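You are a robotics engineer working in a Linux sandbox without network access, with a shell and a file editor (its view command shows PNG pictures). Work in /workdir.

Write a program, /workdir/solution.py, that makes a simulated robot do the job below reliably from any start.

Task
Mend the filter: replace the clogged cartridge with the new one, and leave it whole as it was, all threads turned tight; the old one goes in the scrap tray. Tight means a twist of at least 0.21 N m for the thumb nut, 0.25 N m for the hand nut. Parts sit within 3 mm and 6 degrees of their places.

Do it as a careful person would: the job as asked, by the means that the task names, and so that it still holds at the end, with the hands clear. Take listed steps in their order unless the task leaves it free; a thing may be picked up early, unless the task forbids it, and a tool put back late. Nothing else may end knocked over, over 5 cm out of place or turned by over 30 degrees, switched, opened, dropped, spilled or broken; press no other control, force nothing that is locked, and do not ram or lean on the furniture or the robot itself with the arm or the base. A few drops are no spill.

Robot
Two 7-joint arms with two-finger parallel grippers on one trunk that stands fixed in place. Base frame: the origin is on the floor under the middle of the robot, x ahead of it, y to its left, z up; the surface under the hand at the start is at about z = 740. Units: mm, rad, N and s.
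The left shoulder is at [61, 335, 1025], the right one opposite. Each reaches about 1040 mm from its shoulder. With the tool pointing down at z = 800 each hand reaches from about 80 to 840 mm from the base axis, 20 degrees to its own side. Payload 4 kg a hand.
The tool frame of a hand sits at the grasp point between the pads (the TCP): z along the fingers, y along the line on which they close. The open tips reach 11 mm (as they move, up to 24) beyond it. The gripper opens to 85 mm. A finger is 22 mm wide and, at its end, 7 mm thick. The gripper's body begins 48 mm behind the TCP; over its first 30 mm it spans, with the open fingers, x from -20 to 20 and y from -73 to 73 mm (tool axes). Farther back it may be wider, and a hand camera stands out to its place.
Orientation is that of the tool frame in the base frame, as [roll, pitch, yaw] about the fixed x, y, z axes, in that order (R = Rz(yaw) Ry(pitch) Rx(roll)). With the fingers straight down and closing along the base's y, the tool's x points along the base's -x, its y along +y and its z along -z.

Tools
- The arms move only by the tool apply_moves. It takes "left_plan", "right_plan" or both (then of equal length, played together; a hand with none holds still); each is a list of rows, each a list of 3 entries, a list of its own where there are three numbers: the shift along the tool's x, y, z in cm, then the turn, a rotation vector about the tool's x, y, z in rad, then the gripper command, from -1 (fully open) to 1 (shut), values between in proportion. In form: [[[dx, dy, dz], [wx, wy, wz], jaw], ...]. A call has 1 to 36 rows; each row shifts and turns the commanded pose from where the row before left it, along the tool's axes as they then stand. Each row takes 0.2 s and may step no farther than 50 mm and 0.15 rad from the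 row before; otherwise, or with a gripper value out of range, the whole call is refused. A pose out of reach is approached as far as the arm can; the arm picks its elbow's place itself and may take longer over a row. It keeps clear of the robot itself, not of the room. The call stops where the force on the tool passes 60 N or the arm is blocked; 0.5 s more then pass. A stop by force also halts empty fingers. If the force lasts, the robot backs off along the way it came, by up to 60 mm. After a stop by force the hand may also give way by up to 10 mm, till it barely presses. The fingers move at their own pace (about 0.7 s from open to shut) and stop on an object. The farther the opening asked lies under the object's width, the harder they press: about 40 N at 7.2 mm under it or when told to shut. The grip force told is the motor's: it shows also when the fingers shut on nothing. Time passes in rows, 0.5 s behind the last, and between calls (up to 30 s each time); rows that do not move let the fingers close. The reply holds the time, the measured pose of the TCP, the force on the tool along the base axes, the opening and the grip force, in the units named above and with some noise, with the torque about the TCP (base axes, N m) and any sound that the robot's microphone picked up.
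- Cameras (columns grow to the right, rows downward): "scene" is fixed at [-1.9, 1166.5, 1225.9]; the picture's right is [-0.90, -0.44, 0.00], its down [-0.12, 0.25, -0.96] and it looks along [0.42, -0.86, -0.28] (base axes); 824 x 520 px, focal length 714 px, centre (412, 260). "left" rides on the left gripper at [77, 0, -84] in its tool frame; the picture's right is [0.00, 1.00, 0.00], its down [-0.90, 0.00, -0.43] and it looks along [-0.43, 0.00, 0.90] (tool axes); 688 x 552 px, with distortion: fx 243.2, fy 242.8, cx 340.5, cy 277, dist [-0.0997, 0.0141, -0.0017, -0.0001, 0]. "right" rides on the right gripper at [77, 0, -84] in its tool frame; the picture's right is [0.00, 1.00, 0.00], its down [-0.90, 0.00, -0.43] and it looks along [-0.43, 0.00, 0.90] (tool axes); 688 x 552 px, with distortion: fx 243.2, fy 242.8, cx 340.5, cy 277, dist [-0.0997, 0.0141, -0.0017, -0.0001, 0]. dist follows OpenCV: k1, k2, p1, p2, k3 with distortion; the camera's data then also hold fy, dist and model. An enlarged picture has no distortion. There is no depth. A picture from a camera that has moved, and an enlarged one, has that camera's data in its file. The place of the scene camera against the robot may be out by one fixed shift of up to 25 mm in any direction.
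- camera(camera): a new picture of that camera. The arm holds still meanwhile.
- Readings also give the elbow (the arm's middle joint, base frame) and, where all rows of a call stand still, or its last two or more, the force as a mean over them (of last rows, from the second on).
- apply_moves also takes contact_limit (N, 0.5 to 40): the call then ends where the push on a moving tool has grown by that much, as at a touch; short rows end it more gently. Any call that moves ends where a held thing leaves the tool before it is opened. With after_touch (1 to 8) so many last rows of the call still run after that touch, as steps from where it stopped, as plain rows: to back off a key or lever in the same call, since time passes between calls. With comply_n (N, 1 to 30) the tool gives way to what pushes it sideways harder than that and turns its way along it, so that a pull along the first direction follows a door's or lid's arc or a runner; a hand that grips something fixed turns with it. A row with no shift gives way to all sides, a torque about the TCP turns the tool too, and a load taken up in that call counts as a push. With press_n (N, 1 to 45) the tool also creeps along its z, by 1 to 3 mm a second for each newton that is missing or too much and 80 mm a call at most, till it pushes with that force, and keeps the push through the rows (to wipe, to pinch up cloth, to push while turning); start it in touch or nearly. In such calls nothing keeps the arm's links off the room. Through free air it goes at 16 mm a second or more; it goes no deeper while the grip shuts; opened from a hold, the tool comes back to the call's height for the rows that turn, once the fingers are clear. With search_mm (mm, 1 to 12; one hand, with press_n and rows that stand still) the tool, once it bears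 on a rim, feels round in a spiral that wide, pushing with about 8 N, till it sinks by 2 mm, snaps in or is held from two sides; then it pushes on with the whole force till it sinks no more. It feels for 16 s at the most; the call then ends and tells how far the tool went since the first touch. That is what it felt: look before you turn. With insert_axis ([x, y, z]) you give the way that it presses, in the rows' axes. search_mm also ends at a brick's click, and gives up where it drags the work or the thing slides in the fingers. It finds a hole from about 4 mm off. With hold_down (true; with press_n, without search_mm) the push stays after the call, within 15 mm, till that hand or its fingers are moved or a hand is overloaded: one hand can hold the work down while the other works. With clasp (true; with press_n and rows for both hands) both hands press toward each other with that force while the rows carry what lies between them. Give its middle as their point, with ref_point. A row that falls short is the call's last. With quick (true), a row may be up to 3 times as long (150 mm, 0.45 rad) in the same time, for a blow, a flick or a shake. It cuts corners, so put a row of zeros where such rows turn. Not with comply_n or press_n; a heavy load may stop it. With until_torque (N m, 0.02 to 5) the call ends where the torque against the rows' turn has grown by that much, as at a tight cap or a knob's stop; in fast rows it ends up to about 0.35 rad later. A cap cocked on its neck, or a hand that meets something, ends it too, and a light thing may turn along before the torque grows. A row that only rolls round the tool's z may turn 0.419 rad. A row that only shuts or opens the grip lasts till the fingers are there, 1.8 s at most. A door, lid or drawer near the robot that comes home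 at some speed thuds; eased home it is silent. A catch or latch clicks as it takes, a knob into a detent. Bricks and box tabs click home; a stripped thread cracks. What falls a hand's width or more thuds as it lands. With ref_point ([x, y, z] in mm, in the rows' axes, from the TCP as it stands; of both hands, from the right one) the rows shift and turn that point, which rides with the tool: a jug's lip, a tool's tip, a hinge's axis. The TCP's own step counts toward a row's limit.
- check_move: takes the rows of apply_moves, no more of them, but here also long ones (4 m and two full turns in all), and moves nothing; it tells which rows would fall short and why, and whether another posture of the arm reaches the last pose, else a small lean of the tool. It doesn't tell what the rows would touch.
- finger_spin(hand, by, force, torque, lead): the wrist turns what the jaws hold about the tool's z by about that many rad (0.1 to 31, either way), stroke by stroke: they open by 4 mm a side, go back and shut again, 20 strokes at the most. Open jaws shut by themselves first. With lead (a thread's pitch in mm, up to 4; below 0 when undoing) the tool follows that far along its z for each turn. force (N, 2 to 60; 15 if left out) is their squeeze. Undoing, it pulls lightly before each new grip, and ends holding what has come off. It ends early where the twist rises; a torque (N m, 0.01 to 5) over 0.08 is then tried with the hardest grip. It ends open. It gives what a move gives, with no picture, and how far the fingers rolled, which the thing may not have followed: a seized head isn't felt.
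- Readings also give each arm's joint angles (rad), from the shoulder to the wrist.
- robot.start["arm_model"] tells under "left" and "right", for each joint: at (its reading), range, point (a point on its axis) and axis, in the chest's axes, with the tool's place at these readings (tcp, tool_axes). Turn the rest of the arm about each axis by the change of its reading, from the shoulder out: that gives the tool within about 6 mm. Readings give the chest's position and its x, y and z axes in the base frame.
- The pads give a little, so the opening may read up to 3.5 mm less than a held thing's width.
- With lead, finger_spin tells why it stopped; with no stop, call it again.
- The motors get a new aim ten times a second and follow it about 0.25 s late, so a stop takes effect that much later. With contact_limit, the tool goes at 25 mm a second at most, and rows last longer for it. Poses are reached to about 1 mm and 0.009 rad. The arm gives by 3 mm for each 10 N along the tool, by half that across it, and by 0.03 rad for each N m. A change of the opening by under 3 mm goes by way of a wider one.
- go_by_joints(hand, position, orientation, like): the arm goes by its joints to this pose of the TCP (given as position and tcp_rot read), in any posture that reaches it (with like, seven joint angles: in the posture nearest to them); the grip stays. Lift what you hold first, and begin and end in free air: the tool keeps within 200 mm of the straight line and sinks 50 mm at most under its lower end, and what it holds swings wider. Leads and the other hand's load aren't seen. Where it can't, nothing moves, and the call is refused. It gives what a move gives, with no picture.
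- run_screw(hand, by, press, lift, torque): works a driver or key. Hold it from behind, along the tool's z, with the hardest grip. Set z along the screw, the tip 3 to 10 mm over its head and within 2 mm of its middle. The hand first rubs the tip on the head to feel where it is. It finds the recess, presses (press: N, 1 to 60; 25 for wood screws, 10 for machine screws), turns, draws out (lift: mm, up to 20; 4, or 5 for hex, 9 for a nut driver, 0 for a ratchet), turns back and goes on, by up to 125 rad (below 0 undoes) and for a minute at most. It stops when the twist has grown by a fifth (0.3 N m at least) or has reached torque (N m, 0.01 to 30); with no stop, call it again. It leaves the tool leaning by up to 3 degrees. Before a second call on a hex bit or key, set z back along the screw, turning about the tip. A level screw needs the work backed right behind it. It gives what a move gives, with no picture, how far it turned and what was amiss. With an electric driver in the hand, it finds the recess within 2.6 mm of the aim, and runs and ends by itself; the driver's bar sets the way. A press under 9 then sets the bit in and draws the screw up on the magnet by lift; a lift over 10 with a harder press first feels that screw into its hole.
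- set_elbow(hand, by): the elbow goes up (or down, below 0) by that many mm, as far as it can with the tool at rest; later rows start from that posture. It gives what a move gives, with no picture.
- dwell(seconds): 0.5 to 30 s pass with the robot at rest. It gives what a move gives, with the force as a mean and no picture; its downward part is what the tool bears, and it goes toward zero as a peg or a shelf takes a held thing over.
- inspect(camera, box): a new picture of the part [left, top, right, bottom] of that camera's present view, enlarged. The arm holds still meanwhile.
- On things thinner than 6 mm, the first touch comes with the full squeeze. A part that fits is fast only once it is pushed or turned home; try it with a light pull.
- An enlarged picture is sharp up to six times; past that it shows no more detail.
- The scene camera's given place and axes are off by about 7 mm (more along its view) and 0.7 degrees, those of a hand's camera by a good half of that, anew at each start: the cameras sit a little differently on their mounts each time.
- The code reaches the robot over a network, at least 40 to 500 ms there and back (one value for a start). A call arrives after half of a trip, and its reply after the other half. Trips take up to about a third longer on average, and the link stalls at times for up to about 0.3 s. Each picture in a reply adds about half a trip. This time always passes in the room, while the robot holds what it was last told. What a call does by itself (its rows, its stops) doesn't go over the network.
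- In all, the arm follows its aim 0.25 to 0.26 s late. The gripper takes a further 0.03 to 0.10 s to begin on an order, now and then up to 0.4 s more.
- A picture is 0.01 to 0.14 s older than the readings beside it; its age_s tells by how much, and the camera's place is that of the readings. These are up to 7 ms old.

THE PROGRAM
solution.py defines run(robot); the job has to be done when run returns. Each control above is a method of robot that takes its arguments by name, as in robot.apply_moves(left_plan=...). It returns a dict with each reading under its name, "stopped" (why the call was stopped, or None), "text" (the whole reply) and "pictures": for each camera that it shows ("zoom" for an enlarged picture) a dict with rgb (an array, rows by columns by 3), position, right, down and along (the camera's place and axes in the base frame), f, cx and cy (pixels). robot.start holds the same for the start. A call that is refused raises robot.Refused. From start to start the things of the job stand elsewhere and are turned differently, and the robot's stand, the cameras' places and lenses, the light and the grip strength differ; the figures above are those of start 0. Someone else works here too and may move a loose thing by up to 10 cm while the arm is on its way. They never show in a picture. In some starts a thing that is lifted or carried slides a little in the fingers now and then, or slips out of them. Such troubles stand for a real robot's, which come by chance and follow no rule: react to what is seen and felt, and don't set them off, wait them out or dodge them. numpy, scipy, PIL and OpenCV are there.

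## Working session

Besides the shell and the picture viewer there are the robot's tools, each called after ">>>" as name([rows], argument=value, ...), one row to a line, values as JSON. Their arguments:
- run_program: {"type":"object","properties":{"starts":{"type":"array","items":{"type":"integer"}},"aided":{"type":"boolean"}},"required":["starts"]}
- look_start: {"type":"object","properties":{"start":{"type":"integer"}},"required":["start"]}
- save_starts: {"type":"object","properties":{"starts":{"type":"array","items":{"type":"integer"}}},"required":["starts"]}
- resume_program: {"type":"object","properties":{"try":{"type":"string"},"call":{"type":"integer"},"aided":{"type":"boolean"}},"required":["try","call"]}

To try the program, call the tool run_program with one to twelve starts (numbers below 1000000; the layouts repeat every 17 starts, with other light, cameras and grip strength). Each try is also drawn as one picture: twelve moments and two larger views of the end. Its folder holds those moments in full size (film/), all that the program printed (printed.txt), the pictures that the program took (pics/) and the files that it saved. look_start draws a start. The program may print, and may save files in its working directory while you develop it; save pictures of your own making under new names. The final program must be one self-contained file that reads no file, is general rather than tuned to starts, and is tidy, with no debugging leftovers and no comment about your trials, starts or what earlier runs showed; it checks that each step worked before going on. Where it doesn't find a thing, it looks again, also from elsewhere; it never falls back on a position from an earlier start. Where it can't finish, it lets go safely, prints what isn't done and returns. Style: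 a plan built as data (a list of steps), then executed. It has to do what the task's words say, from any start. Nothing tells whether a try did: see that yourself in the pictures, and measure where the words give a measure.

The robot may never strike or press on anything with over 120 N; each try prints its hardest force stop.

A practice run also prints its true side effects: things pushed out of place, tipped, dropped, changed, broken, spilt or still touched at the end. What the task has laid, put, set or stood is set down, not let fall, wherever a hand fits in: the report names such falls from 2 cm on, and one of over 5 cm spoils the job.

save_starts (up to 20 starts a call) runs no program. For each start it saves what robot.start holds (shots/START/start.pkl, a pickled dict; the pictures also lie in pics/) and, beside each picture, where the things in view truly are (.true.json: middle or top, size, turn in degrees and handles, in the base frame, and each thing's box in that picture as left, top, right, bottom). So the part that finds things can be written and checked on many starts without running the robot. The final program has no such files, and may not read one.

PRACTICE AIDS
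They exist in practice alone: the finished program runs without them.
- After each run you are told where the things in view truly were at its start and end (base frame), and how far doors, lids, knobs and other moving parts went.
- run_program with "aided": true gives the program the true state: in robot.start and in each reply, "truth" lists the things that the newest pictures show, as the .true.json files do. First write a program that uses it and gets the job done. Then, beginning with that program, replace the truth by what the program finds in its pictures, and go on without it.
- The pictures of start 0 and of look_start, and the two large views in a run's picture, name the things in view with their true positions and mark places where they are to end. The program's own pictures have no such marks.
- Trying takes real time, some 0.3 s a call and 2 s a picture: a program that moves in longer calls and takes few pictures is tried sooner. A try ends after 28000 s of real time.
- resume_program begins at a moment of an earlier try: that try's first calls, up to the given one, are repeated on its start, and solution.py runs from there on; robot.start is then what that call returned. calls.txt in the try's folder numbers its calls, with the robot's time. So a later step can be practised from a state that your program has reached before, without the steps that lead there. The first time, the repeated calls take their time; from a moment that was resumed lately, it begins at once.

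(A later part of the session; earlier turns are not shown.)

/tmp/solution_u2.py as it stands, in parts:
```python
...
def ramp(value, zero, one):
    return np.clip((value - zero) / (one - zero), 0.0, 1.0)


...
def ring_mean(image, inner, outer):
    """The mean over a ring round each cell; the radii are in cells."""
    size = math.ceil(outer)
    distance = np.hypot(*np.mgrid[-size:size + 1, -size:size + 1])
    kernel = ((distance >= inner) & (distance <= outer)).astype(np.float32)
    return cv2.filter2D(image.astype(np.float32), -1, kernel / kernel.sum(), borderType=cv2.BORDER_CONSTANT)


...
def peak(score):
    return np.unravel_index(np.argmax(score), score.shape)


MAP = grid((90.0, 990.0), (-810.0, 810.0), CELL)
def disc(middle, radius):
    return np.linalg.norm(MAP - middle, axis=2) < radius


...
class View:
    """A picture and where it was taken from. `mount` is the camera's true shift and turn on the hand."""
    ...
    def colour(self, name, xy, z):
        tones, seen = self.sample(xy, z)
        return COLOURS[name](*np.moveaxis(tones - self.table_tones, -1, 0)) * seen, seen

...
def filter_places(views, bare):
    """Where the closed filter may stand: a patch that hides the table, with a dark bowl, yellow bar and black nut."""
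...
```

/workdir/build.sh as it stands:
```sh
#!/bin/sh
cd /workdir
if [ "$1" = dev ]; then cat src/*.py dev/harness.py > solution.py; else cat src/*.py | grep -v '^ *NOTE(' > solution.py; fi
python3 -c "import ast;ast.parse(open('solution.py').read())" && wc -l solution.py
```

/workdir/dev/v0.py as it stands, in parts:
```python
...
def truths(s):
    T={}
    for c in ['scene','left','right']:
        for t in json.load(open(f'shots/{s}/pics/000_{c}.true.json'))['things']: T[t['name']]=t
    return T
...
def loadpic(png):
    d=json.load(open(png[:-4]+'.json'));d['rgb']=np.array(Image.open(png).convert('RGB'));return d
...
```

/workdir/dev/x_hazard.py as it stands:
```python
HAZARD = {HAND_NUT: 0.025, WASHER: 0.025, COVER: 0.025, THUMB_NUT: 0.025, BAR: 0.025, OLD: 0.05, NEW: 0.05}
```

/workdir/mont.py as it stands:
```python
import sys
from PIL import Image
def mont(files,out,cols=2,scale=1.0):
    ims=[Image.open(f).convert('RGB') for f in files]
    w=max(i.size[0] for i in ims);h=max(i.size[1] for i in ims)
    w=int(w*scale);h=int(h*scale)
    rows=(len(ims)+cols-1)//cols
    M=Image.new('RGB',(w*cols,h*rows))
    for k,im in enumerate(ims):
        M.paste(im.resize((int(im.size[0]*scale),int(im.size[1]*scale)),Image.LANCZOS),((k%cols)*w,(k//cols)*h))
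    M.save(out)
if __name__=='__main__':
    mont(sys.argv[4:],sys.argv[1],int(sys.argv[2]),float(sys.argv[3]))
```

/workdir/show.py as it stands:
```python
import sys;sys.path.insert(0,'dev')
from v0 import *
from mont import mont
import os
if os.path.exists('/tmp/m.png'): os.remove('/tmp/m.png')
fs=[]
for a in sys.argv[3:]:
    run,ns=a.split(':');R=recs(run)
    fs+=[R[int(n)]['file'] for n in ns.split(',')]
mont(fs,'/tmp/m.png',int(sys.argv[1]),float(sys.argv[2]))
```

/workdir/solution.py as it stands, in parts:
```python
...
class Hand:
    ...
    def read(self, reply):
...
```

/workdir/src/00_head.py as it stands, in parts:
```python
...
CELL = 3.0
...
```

```bash
cd /workdir && awk -F'[][/]' '$3>=1154 && $3<=1176' runs/029_start308/fine.txt | cut -c1-170; python3 show.py 2 0.6 029_start308:1178 ; grep -n "heard\|stopped:" runs/029_start308/log.txt | sed -n '1,20p' | cut -c1-120
```

```text
[1535.2/1155] new cartridge [464.0, -73.6, 836.2] foot 20 35.5 37.9 [-0.3, 0.0, 0.3] 
[1536.4/1156] new cartridge [478.5, -42.8, 835.6] foot 20 35.5 38.0 [-0.3, 0.8, -0.5] 
[1537.3/1157] new cartridge [479.3, -42.8, 877.6] foot 62 35.5 37.4 [-0.1, 0.2, -0.6] 
[1538.7/1158] new cartridge [505.4, 11.3, 877.8] foot 62 35.5 38.2 [0.7, -0.5, -1.0] 
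[1539.8/1159] new cartridge [506.8, 11.3, 972.2] foot 156 35.5 37.5 [-0.1, -0.7, -0.7] 
[1542.4/1160] new cartridge [581.1, 166.2, 969.7] foot 154 35.5 37.9 [-0.4, -0.2, -0.4] 
[1543.3/1161] new cartridge [582.9, 169.9, 924.0] foot 108 35.5 37.7 [-2.8, 5.5, 9.0] 
[1544.0/1162] new cartridge [587.9, 176.0, 919.1] foot 103 35.5 37.4 [1.0, 0.1, -0.4] 
[1545.0/1163] new cartridge [587.2, 187.3, 879.3] foot 63 35.5 37.4 [-2.9, 13.6, 5.5] 
[1546.0/1164] new cartridge [569.4, 148.4, 873.4] foot 57 34.7 37.7 [-1.8, 10.0, -2.2] 
[1547.0/1165] new cartridge [568.8, 139.0, 917.2] foot 101 34.7 37.8 [-0.1, 0.3, -0.8] 
[1548.1/1166] new cartridge [569.5, 139.6, 970.6] foot 155 34.7 37.6 [0.2, -0.6, -0.5] 
[1549.2/1167] new cartridge [518.6, 41.8, 972.2] foot 156 34.7 38.0 [-0.4, -0.3, -0.2] 
[1550.2/1168] new cartridge [519.4, 41.9, 921.3] foot 105 34.7 37.5 [0.8, -0.2, -0.5] 
[1551.1/1169] new cartridge [493.8, -4.4, 921.7] foot 106 34.7 37.7 [0.3, -0.1, -1.0] 
[1552.1/1170] new cartridge [493.5, -4.0, 879.9] foot 64 34.7 37.3 [1.2, -0.4, -0.2] 
[1553.0/1171] new cartridge [471.7, -46.1, 879.2] foot 63 34.7 37.6 [-0.5, -0.2, 0.7] 
[1554.0/1172] new cartridge [472.2, -46.4, 836.2] foot 20 34.7 37.9 [-0.1, -0.5, -1.0] 
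[1554.7/1173] new cartridge [461.3, -67.6, 837.1] foot 21 34.7 37.9 [0.9, 0.9, -1.0] 
[1555.7/1174] new cartridge [461.0, -67.5, 836.7] foot 21 34.7 37.4 [0.2, 0.8, -0.8] 
[1559.5/1175] new cartridge [461.7, -68.2, 769.6] foot -46 34.7 37.7 [1.0, -0.2, 0.0] stopped in row 16 (left hand): the force on the tool changed
63:[364/217]    stopped: stopped in row 1 (left hand): the held thing left the tool; the commanded p
344:[1756/1331]    stopped: stopped in row 3 (left hand): the held thing left the tool; the commanded p
```

```bash
cd /workdir && ./build.sh && python3 dev/lint.py && awk 'length>120' solution.py | wc -l
rm -rf runs/02[3-7]_*/pics; cat src/*.py dev/harness.py dev/drops.py dev/x_hazard.py > solution.py && python3 -c "import ast;ast.parse(open('solution.py').read())"
```

```text
1693 solution.py
unused top ['run']
unread attrs set()
0
```

>>> run_program(starts=[320,321,322,323,324,325,326,327,328,329,330,331], aided=true)

```text
start 320: the program ran to its end; ended at 1659 s after 881 calls; force stops 0; side effects: none; picture: runs/030_start320/film.png
truly, at the start (base frame, mm): filter head middle [327.0, 65.0, 827.0], turned -72.0 degrees; new cartridge middle [479.0, 147.0, 778.0], turned 117.0 degrees; carbon cartridge middle [338.0, 30.0, 804.0], turned -72.0 degrees; clamp bar middle [327.0, 65.0, 841.0], turned -72.0 degrees; filter cover middle [327.0, 65.0, 829.0], turned -72.0 degrees; sealing washer middle [327.0, 65.0, 898.0], turned -72.0 degrees; thumb nut middle [327.0, 65.0, 854.0], turned -72.0 degrees; hand nut middle [327.0, 65.0, 913.0], turned -72.0 degrees; clogged cartridge middle [315.0, 99.0, 804.0], turned -72.0 degrees; scrap top [378.0, -186.0, 744.0], turned -83.0 degrees; filter leaflet middle [638.0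, 269.0, 873.0], turned -90.0 degrees; scrap tray middle [378.0, -186.0, 757.0], turned -83.0 degrees
truly, at the end (base frame, mm): filter head middle [326.0, 64.0, 827.0], turned -72.0 degrees; new cartridge middle [315.0, 98.0, 804.0], turned 126.0 degrees; carbon cartridge middle [338.0, 29.0, 804.0], turned -72.0 degrees; clamp bar middle [326.0, 64.0, 841.0], turned -72.0 degrees; filter cover middle [326.0, 63.0, 829.0], turned -77.0 degrees; sealing washer middle [326.0, 64.0, 898.0], turned -70.0 degrees; thumb nut middle [326.0, 64.0, 854.0], turned 23.0 degrees; hand nut middle [326.0, 64.0, 913.0], turned 51.0 degrees; clogged cartridge middle [380.0, -187.0, 782.0], turned -74.0 degrees; scrap top [378.0, -186.0, 744.0], turned -83.0 degrees
take_off: the filter cover slipped out of the fingers
scrap: the clogged cartridge slipped out of the fingers
put_on: the filter cover slipped out of the fingers
put_on: the fingers did not close on the sealing washer

start 321: the program ran to its end; ended at 50 s after 29 calls; force stops 4, the hardest at 60 N; side effects: none; picture: runs/030_start321/film.png
truly, at the start (base frame, mm): filter head middle [411.0, 28.0, 827.0], turned -62.0 degrees; new cartridge middle [469.0, 201.0, 778.0], turned -81.0 degrees; carbon cartridge middle [428.0, -3.0, 804.0], turned -62.0 degrees; clamp bar middle [411.0, 28.0, 841.0], turned -62.0 degrees; filter cover middle [411.0, 28.0, 829.0], turned -62.0 degrees; sealing washer middle [411.0, 28.0, 898.0], turned -62.0 degrees; thumb nut middle [411.0, 28.0, 854.0], turned -62.0 degrees; hand nut middle [411.0, 28.0, 913.0], turned -62.0 degrees; clogged cartridge middle [394.0, 60.0, 804.0], turned -62.0 degrees; scrap top [606.0, -224.0, 744.0], turned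 -88.0 degrees; scrap tray middle [606.0, -224.0, 757.0], turned -88.0 degrees; filter leaflet middle [695.0, 293.0, 873.0], turned -94.0 degrees
truly, at the end (base frame, mm): filter head middle [411.0, 28.0, 827.0], turned -62.0 degrees; new cartridge middle [469.0, 201.0, 778.0], turned -81.0 degrees; carbon cartridge middle [428.0, -3.0, 804.0], turned -62.0 degrees; clamp bar middle [411.0, 28.0, 841.0], turned -62.0 degrees; filter cover middle [411.0, 28.0, 829.0], turned -62.0 degrees; sealing washer middle [411.0, 28.0, 898.0], turned -62.0 degrees; thumb nut middle [411.0, 28.0, 854.0], turned -62.0 degrees; hand nut middle [411.0, 28.0, 913.0], turned -62.0 degrees; clogged cartridge middle [394.0, 60.0, 804.0], turned -62.0 degrees; scrap top [606.0, -224.0, 744.0], turned -88.0 degrees
survey: the hand did not get to [ 506. -746. 1095.]: stopped in row 13 (right hand): the force on the tool passed its limit at 60 N (the readings are from after the stop); the commanded pose is now the measured one
survey: the hand did not get to [ 506. -746. 1095.]: stopped in row 2 (right hand): the force on the tool passed its limit at 60 N (the readings are from after the stop); the commanded pose is now the measured one
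survey: the hand did not get to [ 516. -691. 1128.]: stopped in row 2 (right hand): the force on the tool passed its limit at 60 N (the readings are from after the stop); the commanded pose is now the measured one
survey: the hand does not reach [ 516. -691. 1120.]
survey: the hand does not reach [ 518. -686. 1130.]
survey: the hand did not get to [ 519. -679. 1120.]: stopped in row 1 (right hand): the force on the tool passed its limit at 60 N (the readings are from after the stop); the commanded pose is now the measured one

start 322: the program ran to its end; ended at 2596 s after 1468 calls; force stops 0; side effects: none; picture: runs/030_start322/film.png
truly, at the start (base frame, mm): filter head middle [424.0, 146.0, 827.0], turned -103.0 degrees; new cartridge middle [382.0, 417.0, 778.0], turned 54.0 degrees; carbon cartridge middle [416.0, 111.0, 804.0], turned -103.0 degrees; clamp bar middle [424.0, 146.0, 841.0], turned -103.0 degrees; filter cover middle [424.0, 146.0, 829.0], turned -103.0 degrees; sealing washer middle [424.0, 146.0, 898.0], turned -103.0 degrees; thumb nut middle [424.0, 146.0, 854.0], turned -103.0 degrees; hand nut middle [424.0, 146.0, 913.0], turned -103.0 degrees; clogged cartridge middle [432.0, 181.0, 804.0], turned -103.0 degrees; scrap top [358.0, -100.0, 744.0], turned -59.0 degrees; scrap tray middle [358.0, -100.0, 757.0], turned -59.0 degrees; filter leaflet middle [676.0, 549.0, 873.0], turned -107.0 degrees
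truly, at the end (base frame, mm): filter head middle [424.0, 146.0, 827.0], turned -103.0 degrees; new cartridge middle [433.0, 181.0, 804.0], turned 77.0 degrees; carbon cartridge middle [416.0, 111.0, 804.0], turned -103.0 degrees; clamp bar middle [425.0, 146.0, 841.0], turned -103.0 degrees; filter cover middle [425.0, 146.0, 829.0], turned -99.0 degrees; thumb nut middle [424.0, 146.0, 854.0], turned -51.0 degrees; hand nut middle [424.0, 146.0, 913.0], turned 157.0 degrees; clogged cartridge middle [741.0, -468.0, 758.0], turned -57.0 degrees; scrap top [358.0, -100.0, 744.0], turned -59.0 degrees; scrap tray middle [358.0, -100.0, 757.0], turned -59.0 degrees
take_off: the sealing washer slipped out of the fingers
take_off: the clamp bar slipped out of the fingers
take_off: the clamp bar slipped out of the fingers
scrap: the clogged cartridge slipped out of the fingers
scrap: the clogged cartridge is not to be seen
scrap: it found no way there; nothing moved
scrap: gone
scrap: gone
scrap: gone
put_on: the new cartridge slipped out of the fingers
put_on: the clamp bar slipped out of the fingers
screw_on: the thumb nut slipped out of the fingers
put_on: the filter cover slipped out of the fingers
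put_on: the filter cover slipped out of the fingers
look_over: the clogged cartridge does not stand on the table
look_over: gone
look_over: gone
look_over: gone
look_over: gone
look_over: gone

start 323: the program ran to its end; ended at 2514 s after 1606 calls; force stops 0; side effects: none; picture: runs/030_start323/film.png
truly, at the start (base frame, mm): filter head middle [454.0, 168.0, 827.0], turned -106.0 degrees; new cartridge middle [441.0, 406.0, 778.0], turned 110.0 degrees; carbon cartridge middle [444.0, 133.0, 804.0], turned -106.0 degrees; clamp bar middle [454.0, 168.0, 841.0], turned -106.0 degrees; filter cover middle [454.0, 168.0, 829.0], turned -106.0 degrees; sealing washer middle [454.0, 168.0, 898.0], turned -106.0 degrees; thumb nut middle [454.0, 168.0, 854.0], turned -106.0 degrees; hand nut middle [454.0, 168.0, 913.0], turned -106.0 degrees; clogged cartridge middle [464.0, 202.0, 804.0], turned -106.0 degrees; scrap top [508.0, -101.0, 744.0], turned -82.0 degrees; scrap tray middle [508.0, -101.0, 757.0], turned -82.0 degrees; filter leaflet middle [750.0, 246.0, 873.0], turned -95.0 degrees
truly, at the end (base frame, mm): filter head middle [454.0, 167.0, 827.0], turned -106.0 degrees; new cartridge middle [465.0, 202.0, 804.0], turned 78.0 degrees; carbon cartridge middle [444.0, 133.0, 804.0], turned -106.0 degrees; clamp bar middle [454.0, 168.0, 841.0], turned 74.0 degrees; filter cover middle [453.0, 168.0, 829.0], turned -82.0 degrees; sealing washer middle [454.0, 168.0, 898.0], turned -106.0 degrees; thumb nut middle [454.0, 168.0, 854.0], turned -162.0 degrees; hand nut middle [454.0, 167.0, 913.0], turned -11.0 degrees; clogged cartridge middle [508.0, -101.0, 782.0], turned -131.0 degrees; scrap top [508.0, -101.0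, 744.0], turned -82.0 degrees
take_off: the filter cover slipped out of the fingers
take_off: the filter cover slipped out of the fingers
unscrew: the thumb nut slipped out of the fingers
take_off: the clamp bar slipped out of the fingers
scrap: the clogged cartridge slipped out of the fingers
scrap: the clogged cartridge slipped out of the fingers
scrap: the clogged cartridge slipped out of the fingers
put_on: the new cartridge slipped out of the fingers
put_on: the clamp bar has slid in the fingers
put_on: the clamp bar slipped out of the fingers
screw_on: the thumb nut slipped out of the fingers
put_on: the filter cover slipped out of the fingers

start 324: the program ran to its end; ended at 2539 s after 1242 calls; force stops 0; side effects: none; picture: runs/030_start324/film.png
truly, at the start (base frame, mm): filter head middle [411.0, 195.0, 827.0], turned -40.0 degrees; new cartridge middle [466.0, 420.0, 778.0], turned 25.0 degrees; carbon cartridge middle [439.0, 172.0, 804.0], turned -40.0 degrees; clamp bar middle [411.0, 195.0, 841.0], turned -40.0 degrees; filter cover middle [411.0, 195.0, 829.0], turned -40.0 degrees; sealing washer middle [411.0, 195.0, 898.0], turned -40.0 degrees; thumb nut middle [411.0, 195.0, 854.0], turned -40.0 degrees; hand nut middle [411.0, 195.0, 913.0], turned -40.0 degrees; clogged cartridge middle [384.0, 218.0, 804.0], turned -40.0 degrees; scrap top [431.0, -91.0, 744.0], turned -88.0 degrees; scrap tray middle [431.0, -91.0, 757.0], turned -88.0 degrees; filter leaflet middle [714.0, 438.0, 873.0], turned -91.0 degrees
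truly, at the end (base frame, mm): filter head middle [412.0, 195.0, 827.0], turned -39.0 degrees; new cartridge middle [384.0, 218.0, 804.0], turned 60.0 degrees; carbon cartridge middle [440.0, 172.0, 804.0], turned -39.0 degrees; clamp bar middle [412.0, 195.0, 841.0], turned 141.0 degrees; filter cover middle [411.0, 196.0, 829.0], turned 30.0 degrees; sealing washer middle [411.0, 195.0, 898.0], turned -36.0 degrees; thumb nut middle [412.0, 195.0, 854.0], turned 37.0 degrees; hand nut middle [412.0, 195.0, 913.0], turned 76.0 degrees; clogged cartridge middle [433.0, -91.0, 782.0], turned -39.0 degrees; scrap top [431.0, -91.0, 744.0], turned -88.0 degrees
unscrew: the hand nut slipped out of the fingers
take_off: the filter cover slipped out of the fingers
take_off: the clamp bar slipped out of the fingers
put_on: the new cartridge slipped out of the fingers
put_on: the clamp bar slipped out of the fingers
put_on: the filter cover slipped out of the fingers
screw_on: the hand nut slipped out of the fingers

start 325: the program ran to its end; ended at 2962 s after 1868 calls; force stops 0; side effects: none; picture: runs/030_start325/film.png
truly, at the start (base frame, mm): filter head middle [609.0, 55.0, 827.0], turned -82.0 degrees; new cartridge middle [426.0, 284.0, 778.0], turned 105.0 degrees; carbon cartridge middle [614.0, 20.0, 804.0], turned -82.0 degrees; clamp bar middle [609.0, 55.0, 841.0], turned -82.0 degrees; filter cover middle [609.0, 55.0, 829.0], turned -82.0 degrees; sealing washer middle [609.0, 55.0, 898.0], turned -82.0 degrees; thumb nut middle [609.0, 55.0, 854.0], turned -82.0 degrees; hand nut middle [609.0, 55.0, 913.0], turned -82.0 degrees; clogged cartridge middle [604.0, 91.0, 804.0], turned -82.0 degrees; scrap top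 [533.0, -257.0, 744.0], turned -104.0 degrees; scrap tray middle [533.0, -257.0, 757.0], turned -104.0 degrees
truly, at the end (base frame, mm): filter head middle [610.0, 55.0, 827.0], turned -82.0 degrees; new cartridge middle [605.0, 91.0, 804.0], turned -28.0 degrees; carbon cartridge middle [615.0, 19.0, 804.0], turned -82.0 degrees; clamp bar middle [557.0, 247.0, 745.0], turned 139.0 degrees; filter cover middle [609.0, 55.0, 829.0], turned -63.0 degrees; hand nut middle [610.0, 55.0, 913.0], turned 77.0 degrees; clogged cartridge middle [526.0, -220.0, 782.0], turned -60.0 degrees; scrap top [533.0, -257.0, 744.0], turned -104.0 degrees; filter leaflet middle [775.0, 415.0, 873.0], turned -79.0 degrees
unscrew: the hand nut slipped out of the fingers
take_off: the clamp bar slipped out of the fingers
take_off: the fingers did not close on the clamp bar
take_off: the fingers did not close on the clamp bar
take_off: the fingers did not close on the clamp bar
take_off: the fingers did not close on the clamp bar
take_off: the fingers did not close on the clamp bar
scrap: the clogged cartridge slipped out of the fingers
put_on: the new cartridge slipped out of the fingers
put_on: the filter cover slipped out of the fingers
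put_on: the sealing washer slipped out of the fingers
put_on: the fingers met something over the sealing washer
screw_on: the hand nut slipped out of the fingers
screw_on: the fingers did not close on the hand nut

start 326: the program ran to its end; ended at 2664 s after 1636 calls; force stops 0; side effects: none; picture: runs/030_start326/film.png
truly, at the start (base frame, mm): filter head middle [392.0, 188.0, 827.0], turned -100.0 degrees; new cartridge middle [290.0, 35.0, 778.0], turned -161.0 degrees; carbon cartridge middle [386.0, 153.0, 804.0], turned -100.0 degrees; clamp bar middle [392.0, 188.0, 841.0], turned -100.0 degrees; filter cover middle [392.0, 188.0, 829.0], turned -100.0 degrees; sealing washer middle [392.0, 188.0, 898.0], turned -100.0 degrees; thumb nut middle [392.0, 188.0, 854.0], turned -100.0 degrees; hand nut middle [392.0, 188.0, 913.0], turned -100.0 degrees; clogged cartridge middle [398.0, 223.0, 804.0], turned -100.0 degrees; scrap top [327.0, -161.0, 744.0], turned -103.0 degrees; filter leaflet middle [689.0, 433.0, 873.0], turned -90.0 degrees; scrap tray middle [327.0, -161.0, 757.0], turned -103.0 degrees
truly, at the end (base frame, mm): filter head middle [392.0, 188.0, 827.0], turned -100.0 degrees; new cartridge middle [398.0, 224.0, 804.0], turned -123.0 degrees; carbon cartridge middle [386.0, 153.0, 804.0], turned -100.0 degrees; clamp bar middle [392.0, 189.0, 841.0], turned -100.0 degrees; filter cover middle [501.0, 534.0, 803.0], turned -155.0 degrees; sealing washer middle [568.0, 126.0, 745.0], turned -98.0 degrees; thumb nut middle [392.0, 188.0, 854.0], turned -12.0 degrees; hand nut middle [392.0, 188.0, 913.0], turned 81.0 degrees; clogged cartridge middle [328.0, -163.0, 782.0], turned -100.0 degrees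; scrap top [327.0, -161.0, 744.0], turned -103.0 degrees
unscrew: the hand nut slipped out of the fingers
take_off: the sealing washer slipped out of the fingers
take_off: the filter cover slipped out of the fingers
unscrew: the thumb nut slipped out of the fingers
put_on: the new cartridge slipped out of the fingers
put_on: the clamp bar slipped out of the fingers
put_on: the filter cover slipped out of the fingers
put_on: the hand cannot get at the filter cover
put_on: the hand cannot get at the filter cover
put_on: the hand cannot get at the filter cover
put_on: the hand does not reach [402. 648. 828.]
put_on: the hand does not reach [ 405.  650. 1045.]
put_on: the sealing washer did not go on
put_on: the sealing washer slipped out of the fingers
put_on: the sealing washer did not go on
put_on: the sealing washer did not go on
put_on: the sealing washer did not go on
put_on: the sealing washer did not go on
screw_on: the hand does not reach [332. 692. 784.]
screw_on: the hand nut slipped out of the fingers

start 327: the program ran to its end; ended at 3174 s after 1872 calls; force stops 0; side effects: none; picture: runs/030_start327/film.png
truly, at the start (base frame, mm): filter head middle [355.0, 171.0, 827.0], turned -55.0 degrees; new cartridge middle [232.0, 365.0, 778.0], turned 11.0 degrees; carbon cartridge middle [375.0, 142.0, 804.0], turned -55.0 degrees; clamp bar middle [355.0, 171.0, 841.0], turned -55.0 degrees; filter cover middle [355.0, 171.0, 829.0], turned -55.0 degrees; sealing washer middle [355.0, 171.0, 898.0], turned -55.0 degrees; thumb nut middle [355.0, 171.0, 854.0], turned -55.0 degrees; hand nut middle [355.0, 171.0, 913.0], turned -55.0 degrees; clogged cartridge middle [334.0, 201.0, 804.0], turned -55.0 degrees; scrap top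 [395.0, -134.0, 744.0], turned -100.0 degrees; scrap tray middle [395.0, -134.0, 757.0], turned -100.0 degrees; filter leaflet middle [683.0, 290.0, 873.0], turned -78.0 degrees
truly, at the end (base frame, mm): filter head middle [354.0, 171.0, 827.0], turned -55.0 degrees; new cartridge middle [334.0, 200.0, 804.0], turned -117.0 degrees; carbon cartridge middle [375.0, 141.0, 804.0], turned -56.0 degrees; clamp bar middle [355.0, 171.0, 841.0], turned 124.0 degrees; filter cover middle [354.0, 170.0, 829.0], turned -56.0 degrees; sealing washer middle [354.0, 170.0, 898.0], turned -64.0 degrees; thumb nut middle [354.0, 171.0, 854.0], turned -7.0 degrees; hand nut middle [354.0, 171.0, 913.0], turned -32.0 degrees; clogged cartridge middle [397.0, -136.0, 782.0], turned 13.0 degrees; scrap top [395.0, -134.0, 744.0], turned -100.0 degrees
unscrew: the hand nut slipped out of the fingers
unscrew: the hand nut slipped out of the fingers
take_off: the sealing washer slipped out of the fingers
take_off: the filter cover slipped out of the fingers
take_off: the clamp bar slipped out of the fingers
take_off: the fingers did not close on the clamp bar
scrap: the clogged cartridge slipped out of the fingers
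put_on: the new cartridge slipped out of the fingers
put_on: the clamp bar slipped out of the fingers
screw_on: the thumb nut slipped out of the fingers
screw_on: the fingers met something over the thumb nut
screw_on: the fingers met something over the thumb nut
put_on: the filter cover slipped out of the fingers
screw_on: the hand nut slipped out of the fingers

start 328: the program ran to its end; ended at 2502 s after 1557 calls; force stops 0; side effects: rf sediment on the floor; rf bowl on the floor; picture: runs/030_start328/film.png
truly, at the start (base frame, mm): filter head middle [587.0, 100.0, 827.0], turned -113.0 degrees; new cartridge middle [538.0, 294.0, 778.0], turned 116.0 degrees; carbon cartridge middle [572.0, 67.0, 804.0], turned -113.0 degrees; clamp bar middle [587.0, 100.0, 841.0], turned -113.0 degrees; filter cover middle [587.0, 100.0, 829.0], turned -113.0 degrees; sealing washer middle [587.0, 100.0, 898.0], turned -113.0 degrees; thumb nut middle [587.0, 100.0, 854.0], turned -113.0 degrees; hand nut middle [587.0, 100.0, 913.0], turned -113.0 degrees; clogged cartridge middle [601.0, 133.0, 804.0], turned -113.0 degrees; scrap top [538.0, -248.0, 744.0], turned -55.0 degrees; scrap tray middle [538.0, -248.0, 757.0], turned -55.0 degrees
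truly, at the end (base frame, mm): filter head middle [586.0, 100.0, 827.0], turned -113.0 degrees; carbon cartridge middle [572.0, 67.0, 804.0], turned -112.0 degrees; clamp bar middle [586.0, 100.0, 836.0], turned -116.0 degrees; sealing washer middle [518.0, 302.0, 745.0], turned -143.0 degrees; thumb nut middle [586.0, 100.0, 851.0], turned 104.0 degrees; hand nut middle [586.0, 100.0, 913.0], turned -101.0 degrees; clogged cartridge middle [518.0, -224.0, 782.0], turned -49.0 degrees; scrap top [538.0, -248.0, 744.0], turned -55.0 degrees
take_off: the filter cover slipped out of the fingers
take_off: the filter cover is not to be seen
take_off: gone
take_off: gone
take_off: gone
take_off: gone
put_on: the new cartridge does not stand on the table
put_on: the new cartridge is not to be seen
put_on: gone
put_on: gone
put_on: gone
put_on: gone
put_on: the sealing washer did not go on
put_on: the sealing washer did not go on
put_on: the sealing washer did not go on
put_on: the sealing washer did not go on
put_on: the sealing washer slipped out of the fingers
put_on: the sealing washer did not go on

start 329: the program ran to its end; ended at 2768 s after 1623 calls; force stops 1, the hardest at 60 N; side effects: none; picture: runs/030_start329/film.png
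truly, at the start (base frame, mm): filter head middle [406.0, 129.0, 827.0], turned -52.0 degrees; new cartridge middle [298.0, 337.0, 778.0], turned -105.0 degrees; carbon cartridge middle [428.0, 101.0, 804.0], turned -52.0 degrees; clamp bar middle [406.0, 129.0, 841.0], turned -52.0 degrees; filter cover middle [406.0, 129.0, 829.0], turned -52.0 degrees; sealing washer middle [406.0, 129.0, 898.0], turned -52.0 degrees; thumb nut middle [406.0, 129.0, 854.0], turned -52.0 degrees; hand nut middle [406.0, 129.0, 913.0], turned -52.0 degrees; clogged cartridge middle [383.0, 157.0, 804.0], turned -52.0 degrees; scrap top [374.0, -139.0, 744.0], turned -75.0 degrees; scrap tray middle [374.0, -139.0, 757.0], turned -75.0 degrees; filter leaflet middle [728.0, 445.0, 873.0], turned -92.0 degrees
truly, at the end (base frame, mm): filter head middle [406.0, 129.0, 827.0], turned -51.0 degrees; new cartridge middle [384.0, 158.0, 804.0], turned -18.0 degrees; carbon cartridge middle [429.0, 101.0, 804.0], turned -51.0 degrees; clamp bar middle [407.0, 130.0, 841.0], turned -52.0 degrees; filter cover middle [407.0, 130.0, 829.0], turned -56.0 degrees; sealing washer middle [406.0, 130.0, 898.0], turned 115.0 degrees; thumb nut middle [406.0, 129.0, 854.0], turned 35.0 degrees; hand nut middle [406.0, 129.0, 913.0], turned 63.0 degrees; clogged cartridge middle [375.0, -141.0, 782.0], turned -52.0 degrees; scrap top [374.0, -139.0, 744.0], turned -75.0 degrees
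unscrew: the thumb nut slipped out of the fingers
unscrew: the thumb nut could not be stood up
take_off: the clamp bar slipped out of the fingers
take_off: the fingers met something over the clamp bar
take_off: the fingers met something over the clamp bar
take_off: the hand did not get to [408. 353. 825.]: stopped in row 8 (left hand): the force on the tool passed its limit at 60 N (the readings are from after the stop); the commanded pose is now the measured one
take_off: the fingers met something over the clamp bar
scrap: the clogged cartridge slipped out of the fingers
put_on: the new cartridge slipped out of the fingers
put_on: the clamp bar slipped out of the fingers
put_on: the filter cover slipped out of the fingers
put_on: the sealing washer slipped out of the fingers
screw_on: the hand nut slipped out of the fingers

start 330: the program ran to its end; ended at 2908 s after 1779 calls; force stops 0; side effects: none; picture: runs/030_start330/film.png
truly, at the start (base frame, mm): filter head middle [489.0, 239.0, 827.0], turned -87.0 degrees; new cartridge middle [275.0, 337.0, 778.0], turned -170.0 degrees; carbon cartridge middle [490.0, 203.0, 804.0], turned -87.0 degrees; clamp bar middle [489.0, 239.0, 841.0], turned -87.0 degrees; filter cover middle [489.0, 239.0, 829.0], turned -87.0 degrees; sealing washer middle [489.0, 239.0, 898.0], turned -87.0 degrees; thumb nut middle [489.0, 239.0, 854.0], turned -87.0 degrees; hand nut middle [489.0, 239.0, 913.0], turned -87.0 degrees; clogged cartridge middle [487.0, 275.0, 804.0], turned -87.0 degrees; scrap top [385.0, -52.0, 744.0], turned -100.0 degrees; scrap tray middle [385.0, -52.0, 757.0], turned -100.0 degrees; filter leaflet middle [628.0, 614.0, 873.0], turned -77.0 degrees
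truly, at the end (base frame, mm): filter head middle [488.0, 239.0, 827.0], turned -87.0 degrees; new cartridge middle [487.0, 275.0, 804.0], turned -178.0 degrees; carbon cartridge middle [490.0, 203.0, 804.0], turned -87.0 degrees; clamp bar middle [489.0, 239.0, 841.0], turned -88.0 degrees; filter cover middle [280.0, 808.0, 803.0], turned -88.0 degrees; sealing washer middle [442.0, 426.0, 745.0], turned 10.0 degrees; thumb nut middle [489.0, 239.0, 854.0], turned -24.0 degrees; hand nut middle [488.0, 239.0, 913.0], turned -27.0 degrees; clogged cartridge middle [386.0, -53.0, 782.0], turned -95.0 degrees; scrap top [385.0, -52.0, 744.0], turned -100.0 degrees; filter leaflet middle [628.0, 614.0, 873.0], turned -77.0 degrees
take_off: the sealing washer slipped out of the fingers
take_off: the filter cover slipped out of the fingers
take_off: the clamp bar slipped out of the fingers
scrap: the clogged cartridge slipped out of the fingers
put_on: the new cartridge slipped out of the fingers
put_on: the filter cover does not stand on the table
put_on: the filter cover does not stand on the table
put_on: the filter cover does not stand on the table
put_on: the filter cover does not stand on the table
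put_on: the filter cover does not stand on the table
put_on: the filter cover does not stand on the table
put_on: the sealing washer did not go on
put_on: the sealing washer slipped out of the fingers
put_on: the sealing washer did not go on
put_on: the sealing washer did not go on
put_on: the sealing washer does not sit in its place
put_on: the sealing washer did not go on

start 331: the program ran to its end; ended at 2261 s after 1306 calls; force stops 0; side effects: none; picture: runs/030_start331/film.png
truly, at the start (base frame, mm): filter head middle [522.0, 125.0, 827.0], turned -131.0 degrees; new cartridge middle [476.0, 337.0, 778.0], turned 99.0 degrees; carbon cartridge middle [498.0, 98.0, 804.0], turned -131.0 degrees; clamp bar middle [522.0, 125.0, 841.0], turned -131.0 degrees; filter cover middle [522.0, 125.0, 829.0], turned -131.0 degrees; sealing washer middle [522.0, 125.0, 898.0], turned -131.0 degrees; thumb nut middle [522.0, 125.0, 854.0], turned -131.0 degrees; hand nut middle [522.0, 125.0, 913.0], turned -131.0 degrees; clogged cartridge middle [546.0, 152.0, 804.0], turned -131.0 degrees; scrap top [578.0, -160.0, 744.0], turned -117.0 degrees; scrap tray middle [578.0, -160.0, 757.0], turned -117.0 degrees; filter leaflet middle [783.0, 247.0, 873.0], turned -85.0 degrees
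truly, at the end (base frame, mm): filter head middle [522.0, 125.0, 827.0], turned -131.0 degrees; new cartridge middle [545.0, 152.0, 804.0], turned 33.0 degrees; carbon cartridge middle [498.0, 98.0, 804.0], turned -131.0 degrees; clamp bar middle [521.0, 125.0, 841.0], turned -131.0 degrees; filter cover middle [522.0, 125.0, 829.0], turned -155.0 degrees; hand nut middle [522.0, 125.0, 913.0], turned -30.0 degrees; clogged cartridge middle [567.0, -148.0, 782.0], turned -108.0 degrees; scrap top [578.0, -160.0, 744.0], turned -117.0 degrees
take_off: the sealing washer slipped out of the fingers
unscrew: the thumb nut slipped out of the fingers
scrap: the clogged cartridge slipped out of the fingers
put_on: the clamp bar slipped out of the fingers
screw_on: the thumb nut slipped out of the fingers
put_on: the filter cover slipped out of the fingers
```

```bash
cd /workdir && cp /tmp/solution_u2.py solution.py; cut -c1-200 runs/030_start321/log.txt | head -40; ls runs/030_start321/pics | head -20
```

```text
[0/0]    T filter head [411.0, 28.0, 827.0] yaw -62.0 tilt 0
[0/0]    T new cartridge [469.0, 201.0, 778.0] yaw -81.0 tilt 0
[0/0]    T carbon cartridge [428.0, -3.0, 804.0] yaw -62.0 tilt 0
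[0/0]    T clamp bar [411.0, 28.0, 841.0] yaw -62.0 tilt 0
[0/0]    T filter cover [411.0, 28.0, 829.0] yaw -62.0 tilt 0
[0/0]    T sealing washer [411.0, 28.0, 898.0] yaw -62.0 tilt 0
[0/0]    T thumb nut [411.0, 28.0, 854.0] yaw -62.0 tilt 0
[0/0]    T hand nut [411.0, 28.0, 913.0] yaw -62.0 tilt 0
[0/0]    T clogged cartridge [394.0, 60.0, 804.0] yaw -62.0 tilt 0
[0/0]    T scrap tray [606.0, -224.0, 757.0] yaw -88.0 tilt 0
[0/0]    T filter leaflet [695.0, 293.0, 873.0] yaw -94.0 tilt 0
[0/0] STEP survey None
[16/4]    stopped: stopped in row 13 (right hand): the force on the tool passed its limit at 6
[16/4] TROUBLE the hand did not get to [ 506. -746. 1095.]: stopped in row 13 (right hand): the force on the tool passed its limit at 60 N (the readings are from after the stop); the commanded pose is
[16/4] STEP survey None
[26/11]    stopped: stopped in row 2 (right hand): the force on the tool passed its limit at 60
[26/11] TROUBLE the hand did not get to [ 506. -746. 1095.]: stopped in row 2 (right hand): the force on the tool passed its limit at 60 N (the readings are from after the stop); the commanded pose is
[26/11] STEP survey None
[28/13]    stopped: stopped in row 2 (right hand): the force on the tool passed its limit at 60
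[28/13] TROUBLE the hand did not get to [ 516. -691. 1128.]: stopped in row 2 (right hand): the force on the tool passed its limit at 60 N (the readings are from after the stop); the commanded pose is
[28/13] STEP survey None
[35/18] TROUBLE the hand does not reach [ 516. -691. 1120.]
[35/18] STEP survey None
[38/20] TROUBLE the hand does not reach [ 518. -686. 1130.]
[38/20] STEP survey None
[45/25]    stopped: stopped in row 1 (right hand): the force on the tool passed its limit at 60
[45/25] TROUBLE the hand did not get to [ 519. -679. 1120.]: stopped in row 1 (right hand): the force on the tool passed its limit at 60 N (the readings are from after the stop); the commanded pose is
[45/25] FAILED survey None None
[49/29] END
000_left.json
000_left.png
000_right.json
000_right.png
000_scene.json
000_scene.png
```

View /workdir/runs/030_start321/film.png

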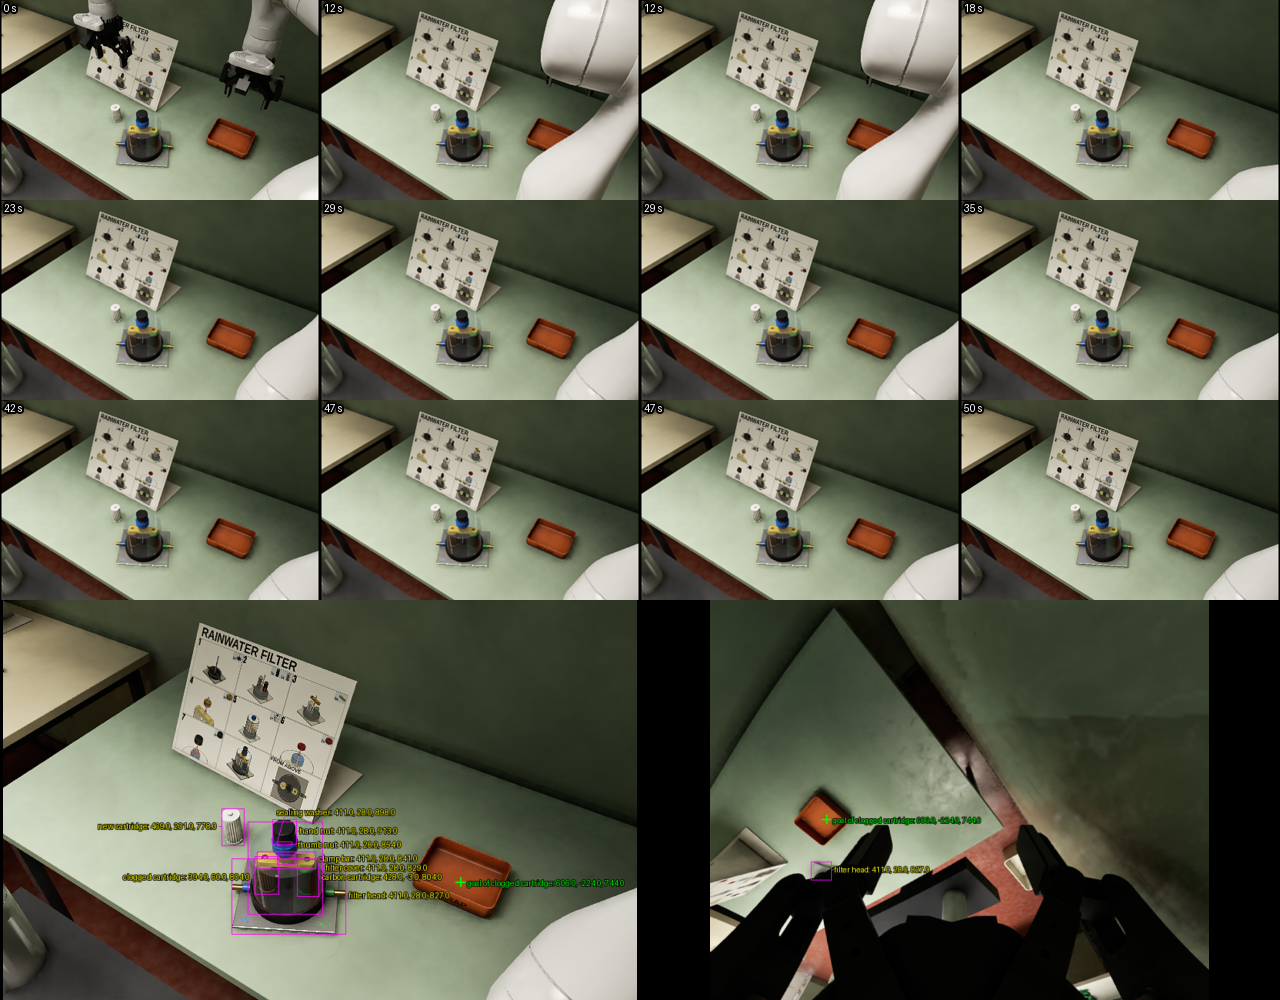

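```bash
cd /workdir && cat dev/load.py dev/v0.py | head -50; cat > /tmp/t.py <<'E'
import sys;sys.path.insert(0,'dev')
exec(open('dev/pf.py').read())
d='runs/030_start321/pics'
vs=[View(loadpic(f'{d}/000_{s}.png')) for s in ('left','right')]
bare=vs[0].bare|vs[1].bare
print(filter_places(vs,bare),[v.place for v in vs])
im=[cv2.resize(v.picture['rgb'],(500,400))[...,::-1] for v in vs]
b=np.dstack([vs[0].bare,vs[1].bare,vs[0].seen|vs[1].seen]).astype(np.uint8)*np.array([255,255,70],np.uint8)
cv2.imwrite('/tmp/m.png',np.hstack(im+[cv2.resize(b[::-1,::-1].copy(),(720,400))]))
E
python3 /tmp/t.py; ls -d runs/*/pics | wc -l; ls shots | wc -l
```

```text
import sys,glob;sys.path.insert(0,'dev')
from v0 import *
for f in sorted(glob.glob('src/*.py')): exec(compile(open(f).read(),f,'exec'))
NOTE=lambda *a:None
import pickle,cv2,json,glob,numpy as np
from PIL import Image
np.set_printoptions(suppress=True,linewidth=200,precision=2)
def proj(pic,P):
    d=np.asarray(P,float)-pic['position'];z=d@pic['along']
    x,y=d@pic['right']/z,d@pic['down']/z
    r2=x*x+y*y
    if 'dist' in pic:
        k1,k2,p1,p2,k3=pic['dist'];k=1+k1*r2+k2*r2*r2+k3*r2**3
        x,y=x*k+2*p1*x*y+p2*(r2+2*x*x),y*k+p1*(r2+2*y*y)+2*p2*x*y
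    return np.where(z>0,pic['cx']+pic['f']*x,-1),pic['cy']+pic.get('fy',pic['f'])*y
def truths(s):
    T={}
    for c in ['scene','left','right']:
        for t in json.load(open(f'shots/{s}/pics/000_{c}.true.json'))['things']: T[t['name']]=t
    return T
def start(s): return pickle.load(open(f'shots/{s}/start.pkl','rb'))
def loadpic(png):
    d=json.load(open(png[:-4]+'.json'));d['rgb']=np.array(Image.open(png).convert('RGB'));return d
def recs(run):
    R=pickle.load(open(f'runs/{run}/recs.pkl','rb'))
    F=sorted((f for f in glob.glob(f'runs/{run}/pics/*.png') if not f.split('/')[-1].startswith('000')),key=lambda f:int(f.split('/')[-1].split('_')[0]))
    if len(F)!=len(R): print('pics',len(F),'recs',len(R))
    for r,f in zip(R,F[len(F)-len(R):] if len(F)>len(R) else F): r['file']=f
    return {r['n']:r for r in R}
[array([ 741., -495.]), array([408.,  30.]), array([ 882., -330.])] [array([ 359.3,  148.2, 1159. ]), array([ 401.3, -259.1, 1161.4])]
36
37
```

View /tmp/m.png

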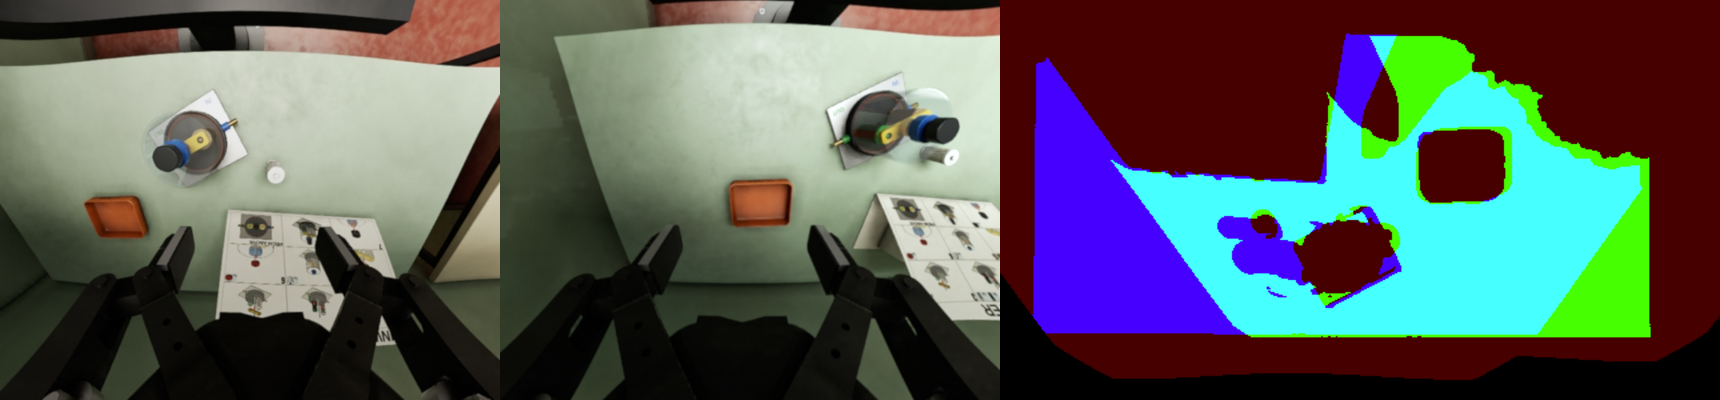

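```bash
cd /workdir && cat > dev/s_first.py <<'E'
import sys;sys.path.insert(0,'dev')
exec(open('dev/pf.py').read())
import re,os
from multiprocessing import Pool
AX={}
for s in range(17): AX[s]=np.array(truths(s)['filter head']['centre'][:2]) if 'filter head' in truths(s) else np.array(truths(s)['hand nut']['centre'][:2])
SETS={int(re.search(r'(\d+)/pics',d).group(1)):d for d in sorted(glob.glob('shots/*/pics'))+sorted(glob.glob('runs/*/pics')) if os.path.exists(d+'/000_left.png')}
def firsts(s): return [View(loadpic(f'{SETS[s]}/000_{c}.png')) for c in ('left','right')]
E
cat > /tmp/t.py <<'E'
exec(open('dev/s_first.py').read())
def one(s):
    views=firsts(s);bare=views[0].bare|views[1].bare
    def m(colour,z,inner,outer,views=views):
        looks=[v.colour(colour,MAP,z) for v in views]
        return sum(ring_mean(l,inner/CELL,outer/CELL) for l,_ in looks)/np.maximum(sum(x for _,x in looks),1)
    F=dict(cov=ring_mean(~bare,0,75/CELL),ring=ring_mean(bare,110/CELL,140/CELL),yel=m('yellow',846,0,50),bowl=m('black',766,35,62),nut=m('black',923,0,16),blue=m('blue',888,0,28))
    score=ramp(F['cov'],.7,1)*ramp(F['ring'],.1,.7)*ramp(F['yel'],0,.1)*F['bowl']*(.3+F['nut'])
    near=disc(AX[s%17],40);t=peak(score*near);f=peak(score*~disc(AX[s%17],110))
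    xs,ys=MAP[bare].T
    return s,score[t],score[f],MAP[f],[v[t] for v in F.values()],[v[f] for v in F.values()],(xs.min(),xs.max(),ys.min(),ys.max())
with Pool(8) as p: R=p.map(one,sorted(SETS))
print(len(R))
for r in sorted(R,key=lambda r:r[1]/max(r[2],1e-3))[:12]: print(r[0],'true %.2f false %.2f'%r[1:3],r[3],np.array(r[4]),np.array(r[5]))
print('true blue',np.percentile([r[4][5] for r in R],[0,5,50]),'false blue',np.percentile([r[5][5] for r in R],[50,95,100]))
for k in range(17): print(k,[tuple(int(v) for v in r[6]) for r in R if r[0]%17==k][:4])
E
time python3 /tmp/t.py; nproc
```

```text
73
321 true 0.84 false 0.90 [ 741. -495.] [1.   0.98 0.14 0.71 0.88 0.28] [1.   0.41 0.26 0.99 1.48 0.  ]
320 true 0.64 false 0.53 [ 897. -477.] [1.   0.96 0.13 0.61 0.75 0.32] [0.93 0.34 0.15 1.   1.43 0.  ]
310 true 0.74 false 0.54 [ 879. -471.] [1.   0.91 0.18 0.62 0.89 0.33] [1.   0.35 0.13 1.   1.   0.  ]
107 true 0.90 false 0.62 [ 660. -663.] [0.99 0.81 0.27 0.8  0.84 0.34] [0.97 0.32 0.33 1.43 1.   0.  ]
112 true 0.84 false 0.55 [ 585. -609.] [1.   0.92 0.17 0.71 0.88 0.28] [ 0.97  0.33  0.3   1.41  0.84 -0.  ]
303 true 0.73 false 0.47 [ 666. -663.] [1.   0.94 0.14 0.64 0.83 0.36] [0.97 0.33 0.11 1.33 0.71 0.  ]
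200 true 1.06 false 0.67 [ 624. -675.] [1.   0.94 0.21 0.86 0.93 0.31] [0.98 0.32 0.28 1.5  1.   0.  ]
11 true 0.92 false 0.51 [ 876. -531.] [1.   0.93 0.14 0.74 0.94 0.35] [0.94 0.4  0.15 1.   0.98 0.  ]
300 true 0.79 false 0.44 [ 921. -444.] [1.   0.91 0.13 0.68 0.86 0.32] [0.91 0.35 0.12 0.92 1.33 0.  ]
8 true 0.84 false 0.46 [774.  63.] [1.   0.89 0.24 0.75 0.82 0.35] [ 0.91  0.58  0.09  0.7   1.   -0.  ]
118 true 0.63 false 0.34 [ 921. -216.] [1.   0.95 0.18 0.5  0.96 0.35] [ 0.91  0.36  0.11  0.88  1.   -0.  ]
311 true 1.05 false 0.55 [ 879. -657.] [1.   0.86 0.24 0.85 0.93 0.4 ] [ 0.96  0.3   0.13  1.44  1.   -0.  ]
true blue [0.19 0.28 0.39] false blue [0.   0.   0.01]
0 [(231, 915, -603, 777), (234, 924, -603, 789), (228, 921, -627, 795), (234, 918, -594, 786)]
1 [(186, 867, -450, 807), (177, 864, -447, 807), (189, 861, -444, 807), (177, 858, -450, 807)]
2 [(333, 987, -600, 774), (333, 987, -594, 771), (336, 987, -600, 780), (330, 987, -597, 777)]
3 [(180, 867, -597, 783), (189, 879, -600, 795), (177, 858, -603, 789), (192, 858, -582, 786)]
4 [(186, 873, -543, 807), (180, 870, -561, 807), (186, 858, -540, 807), (183, 867, -564, 807)]
5 [(333, 987, -600, 771), (192, 987, -597, 768), (333, 987, -606, 786), (336, 987, -600, 774)]
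6 [(186, 861, -504, 807), (186, 864, -498, 807), (186, 861, -501, 807), (192, 870, -501, 807)]
7 [(186, 864, -450, 807), (183, 858, -456, 807), (189, 870, -447, 807), (180, 867, -453, 807)]
8 [(237, 918, -648, 729), (237, 912, -651, 732), (231, 918, -651, 729)]
9 [(192, 861, -540, 807), (183, 864, -552, 807)]
10 [(183, 864, -555, 807), (186, 864, -546, 807)]
11 [(183, 867, -657, 732), (183, 867, -666, 729), (195, 867, -648, 744)]
12 [(183, 870, -612, 774), (192, 867, -591, 765), (192, 867, -597, 771)]
13 [(279, 963, -597, 792), (276, 954, -600, 777), (276, 957, -609, 774), (276, 969, -609, 792)]
14 [(177, 873, -606, 798), (180, 861, -600, 777), (189, 861, -600, 780), (177, 867, -603, 789)]
15 [(234, 906, -645, 729), (231, 909, -651, 732), (234, 915, -645, 738), (228, 915, -657, 735)]
16 [(186, 867, -498, 807), (171, 861, -510, 807), (174, 870, -531, 807), (171, 867, -504, 807)]
2
real	0m13.860s
user	0m23.318s
sys	0m1.395s
```

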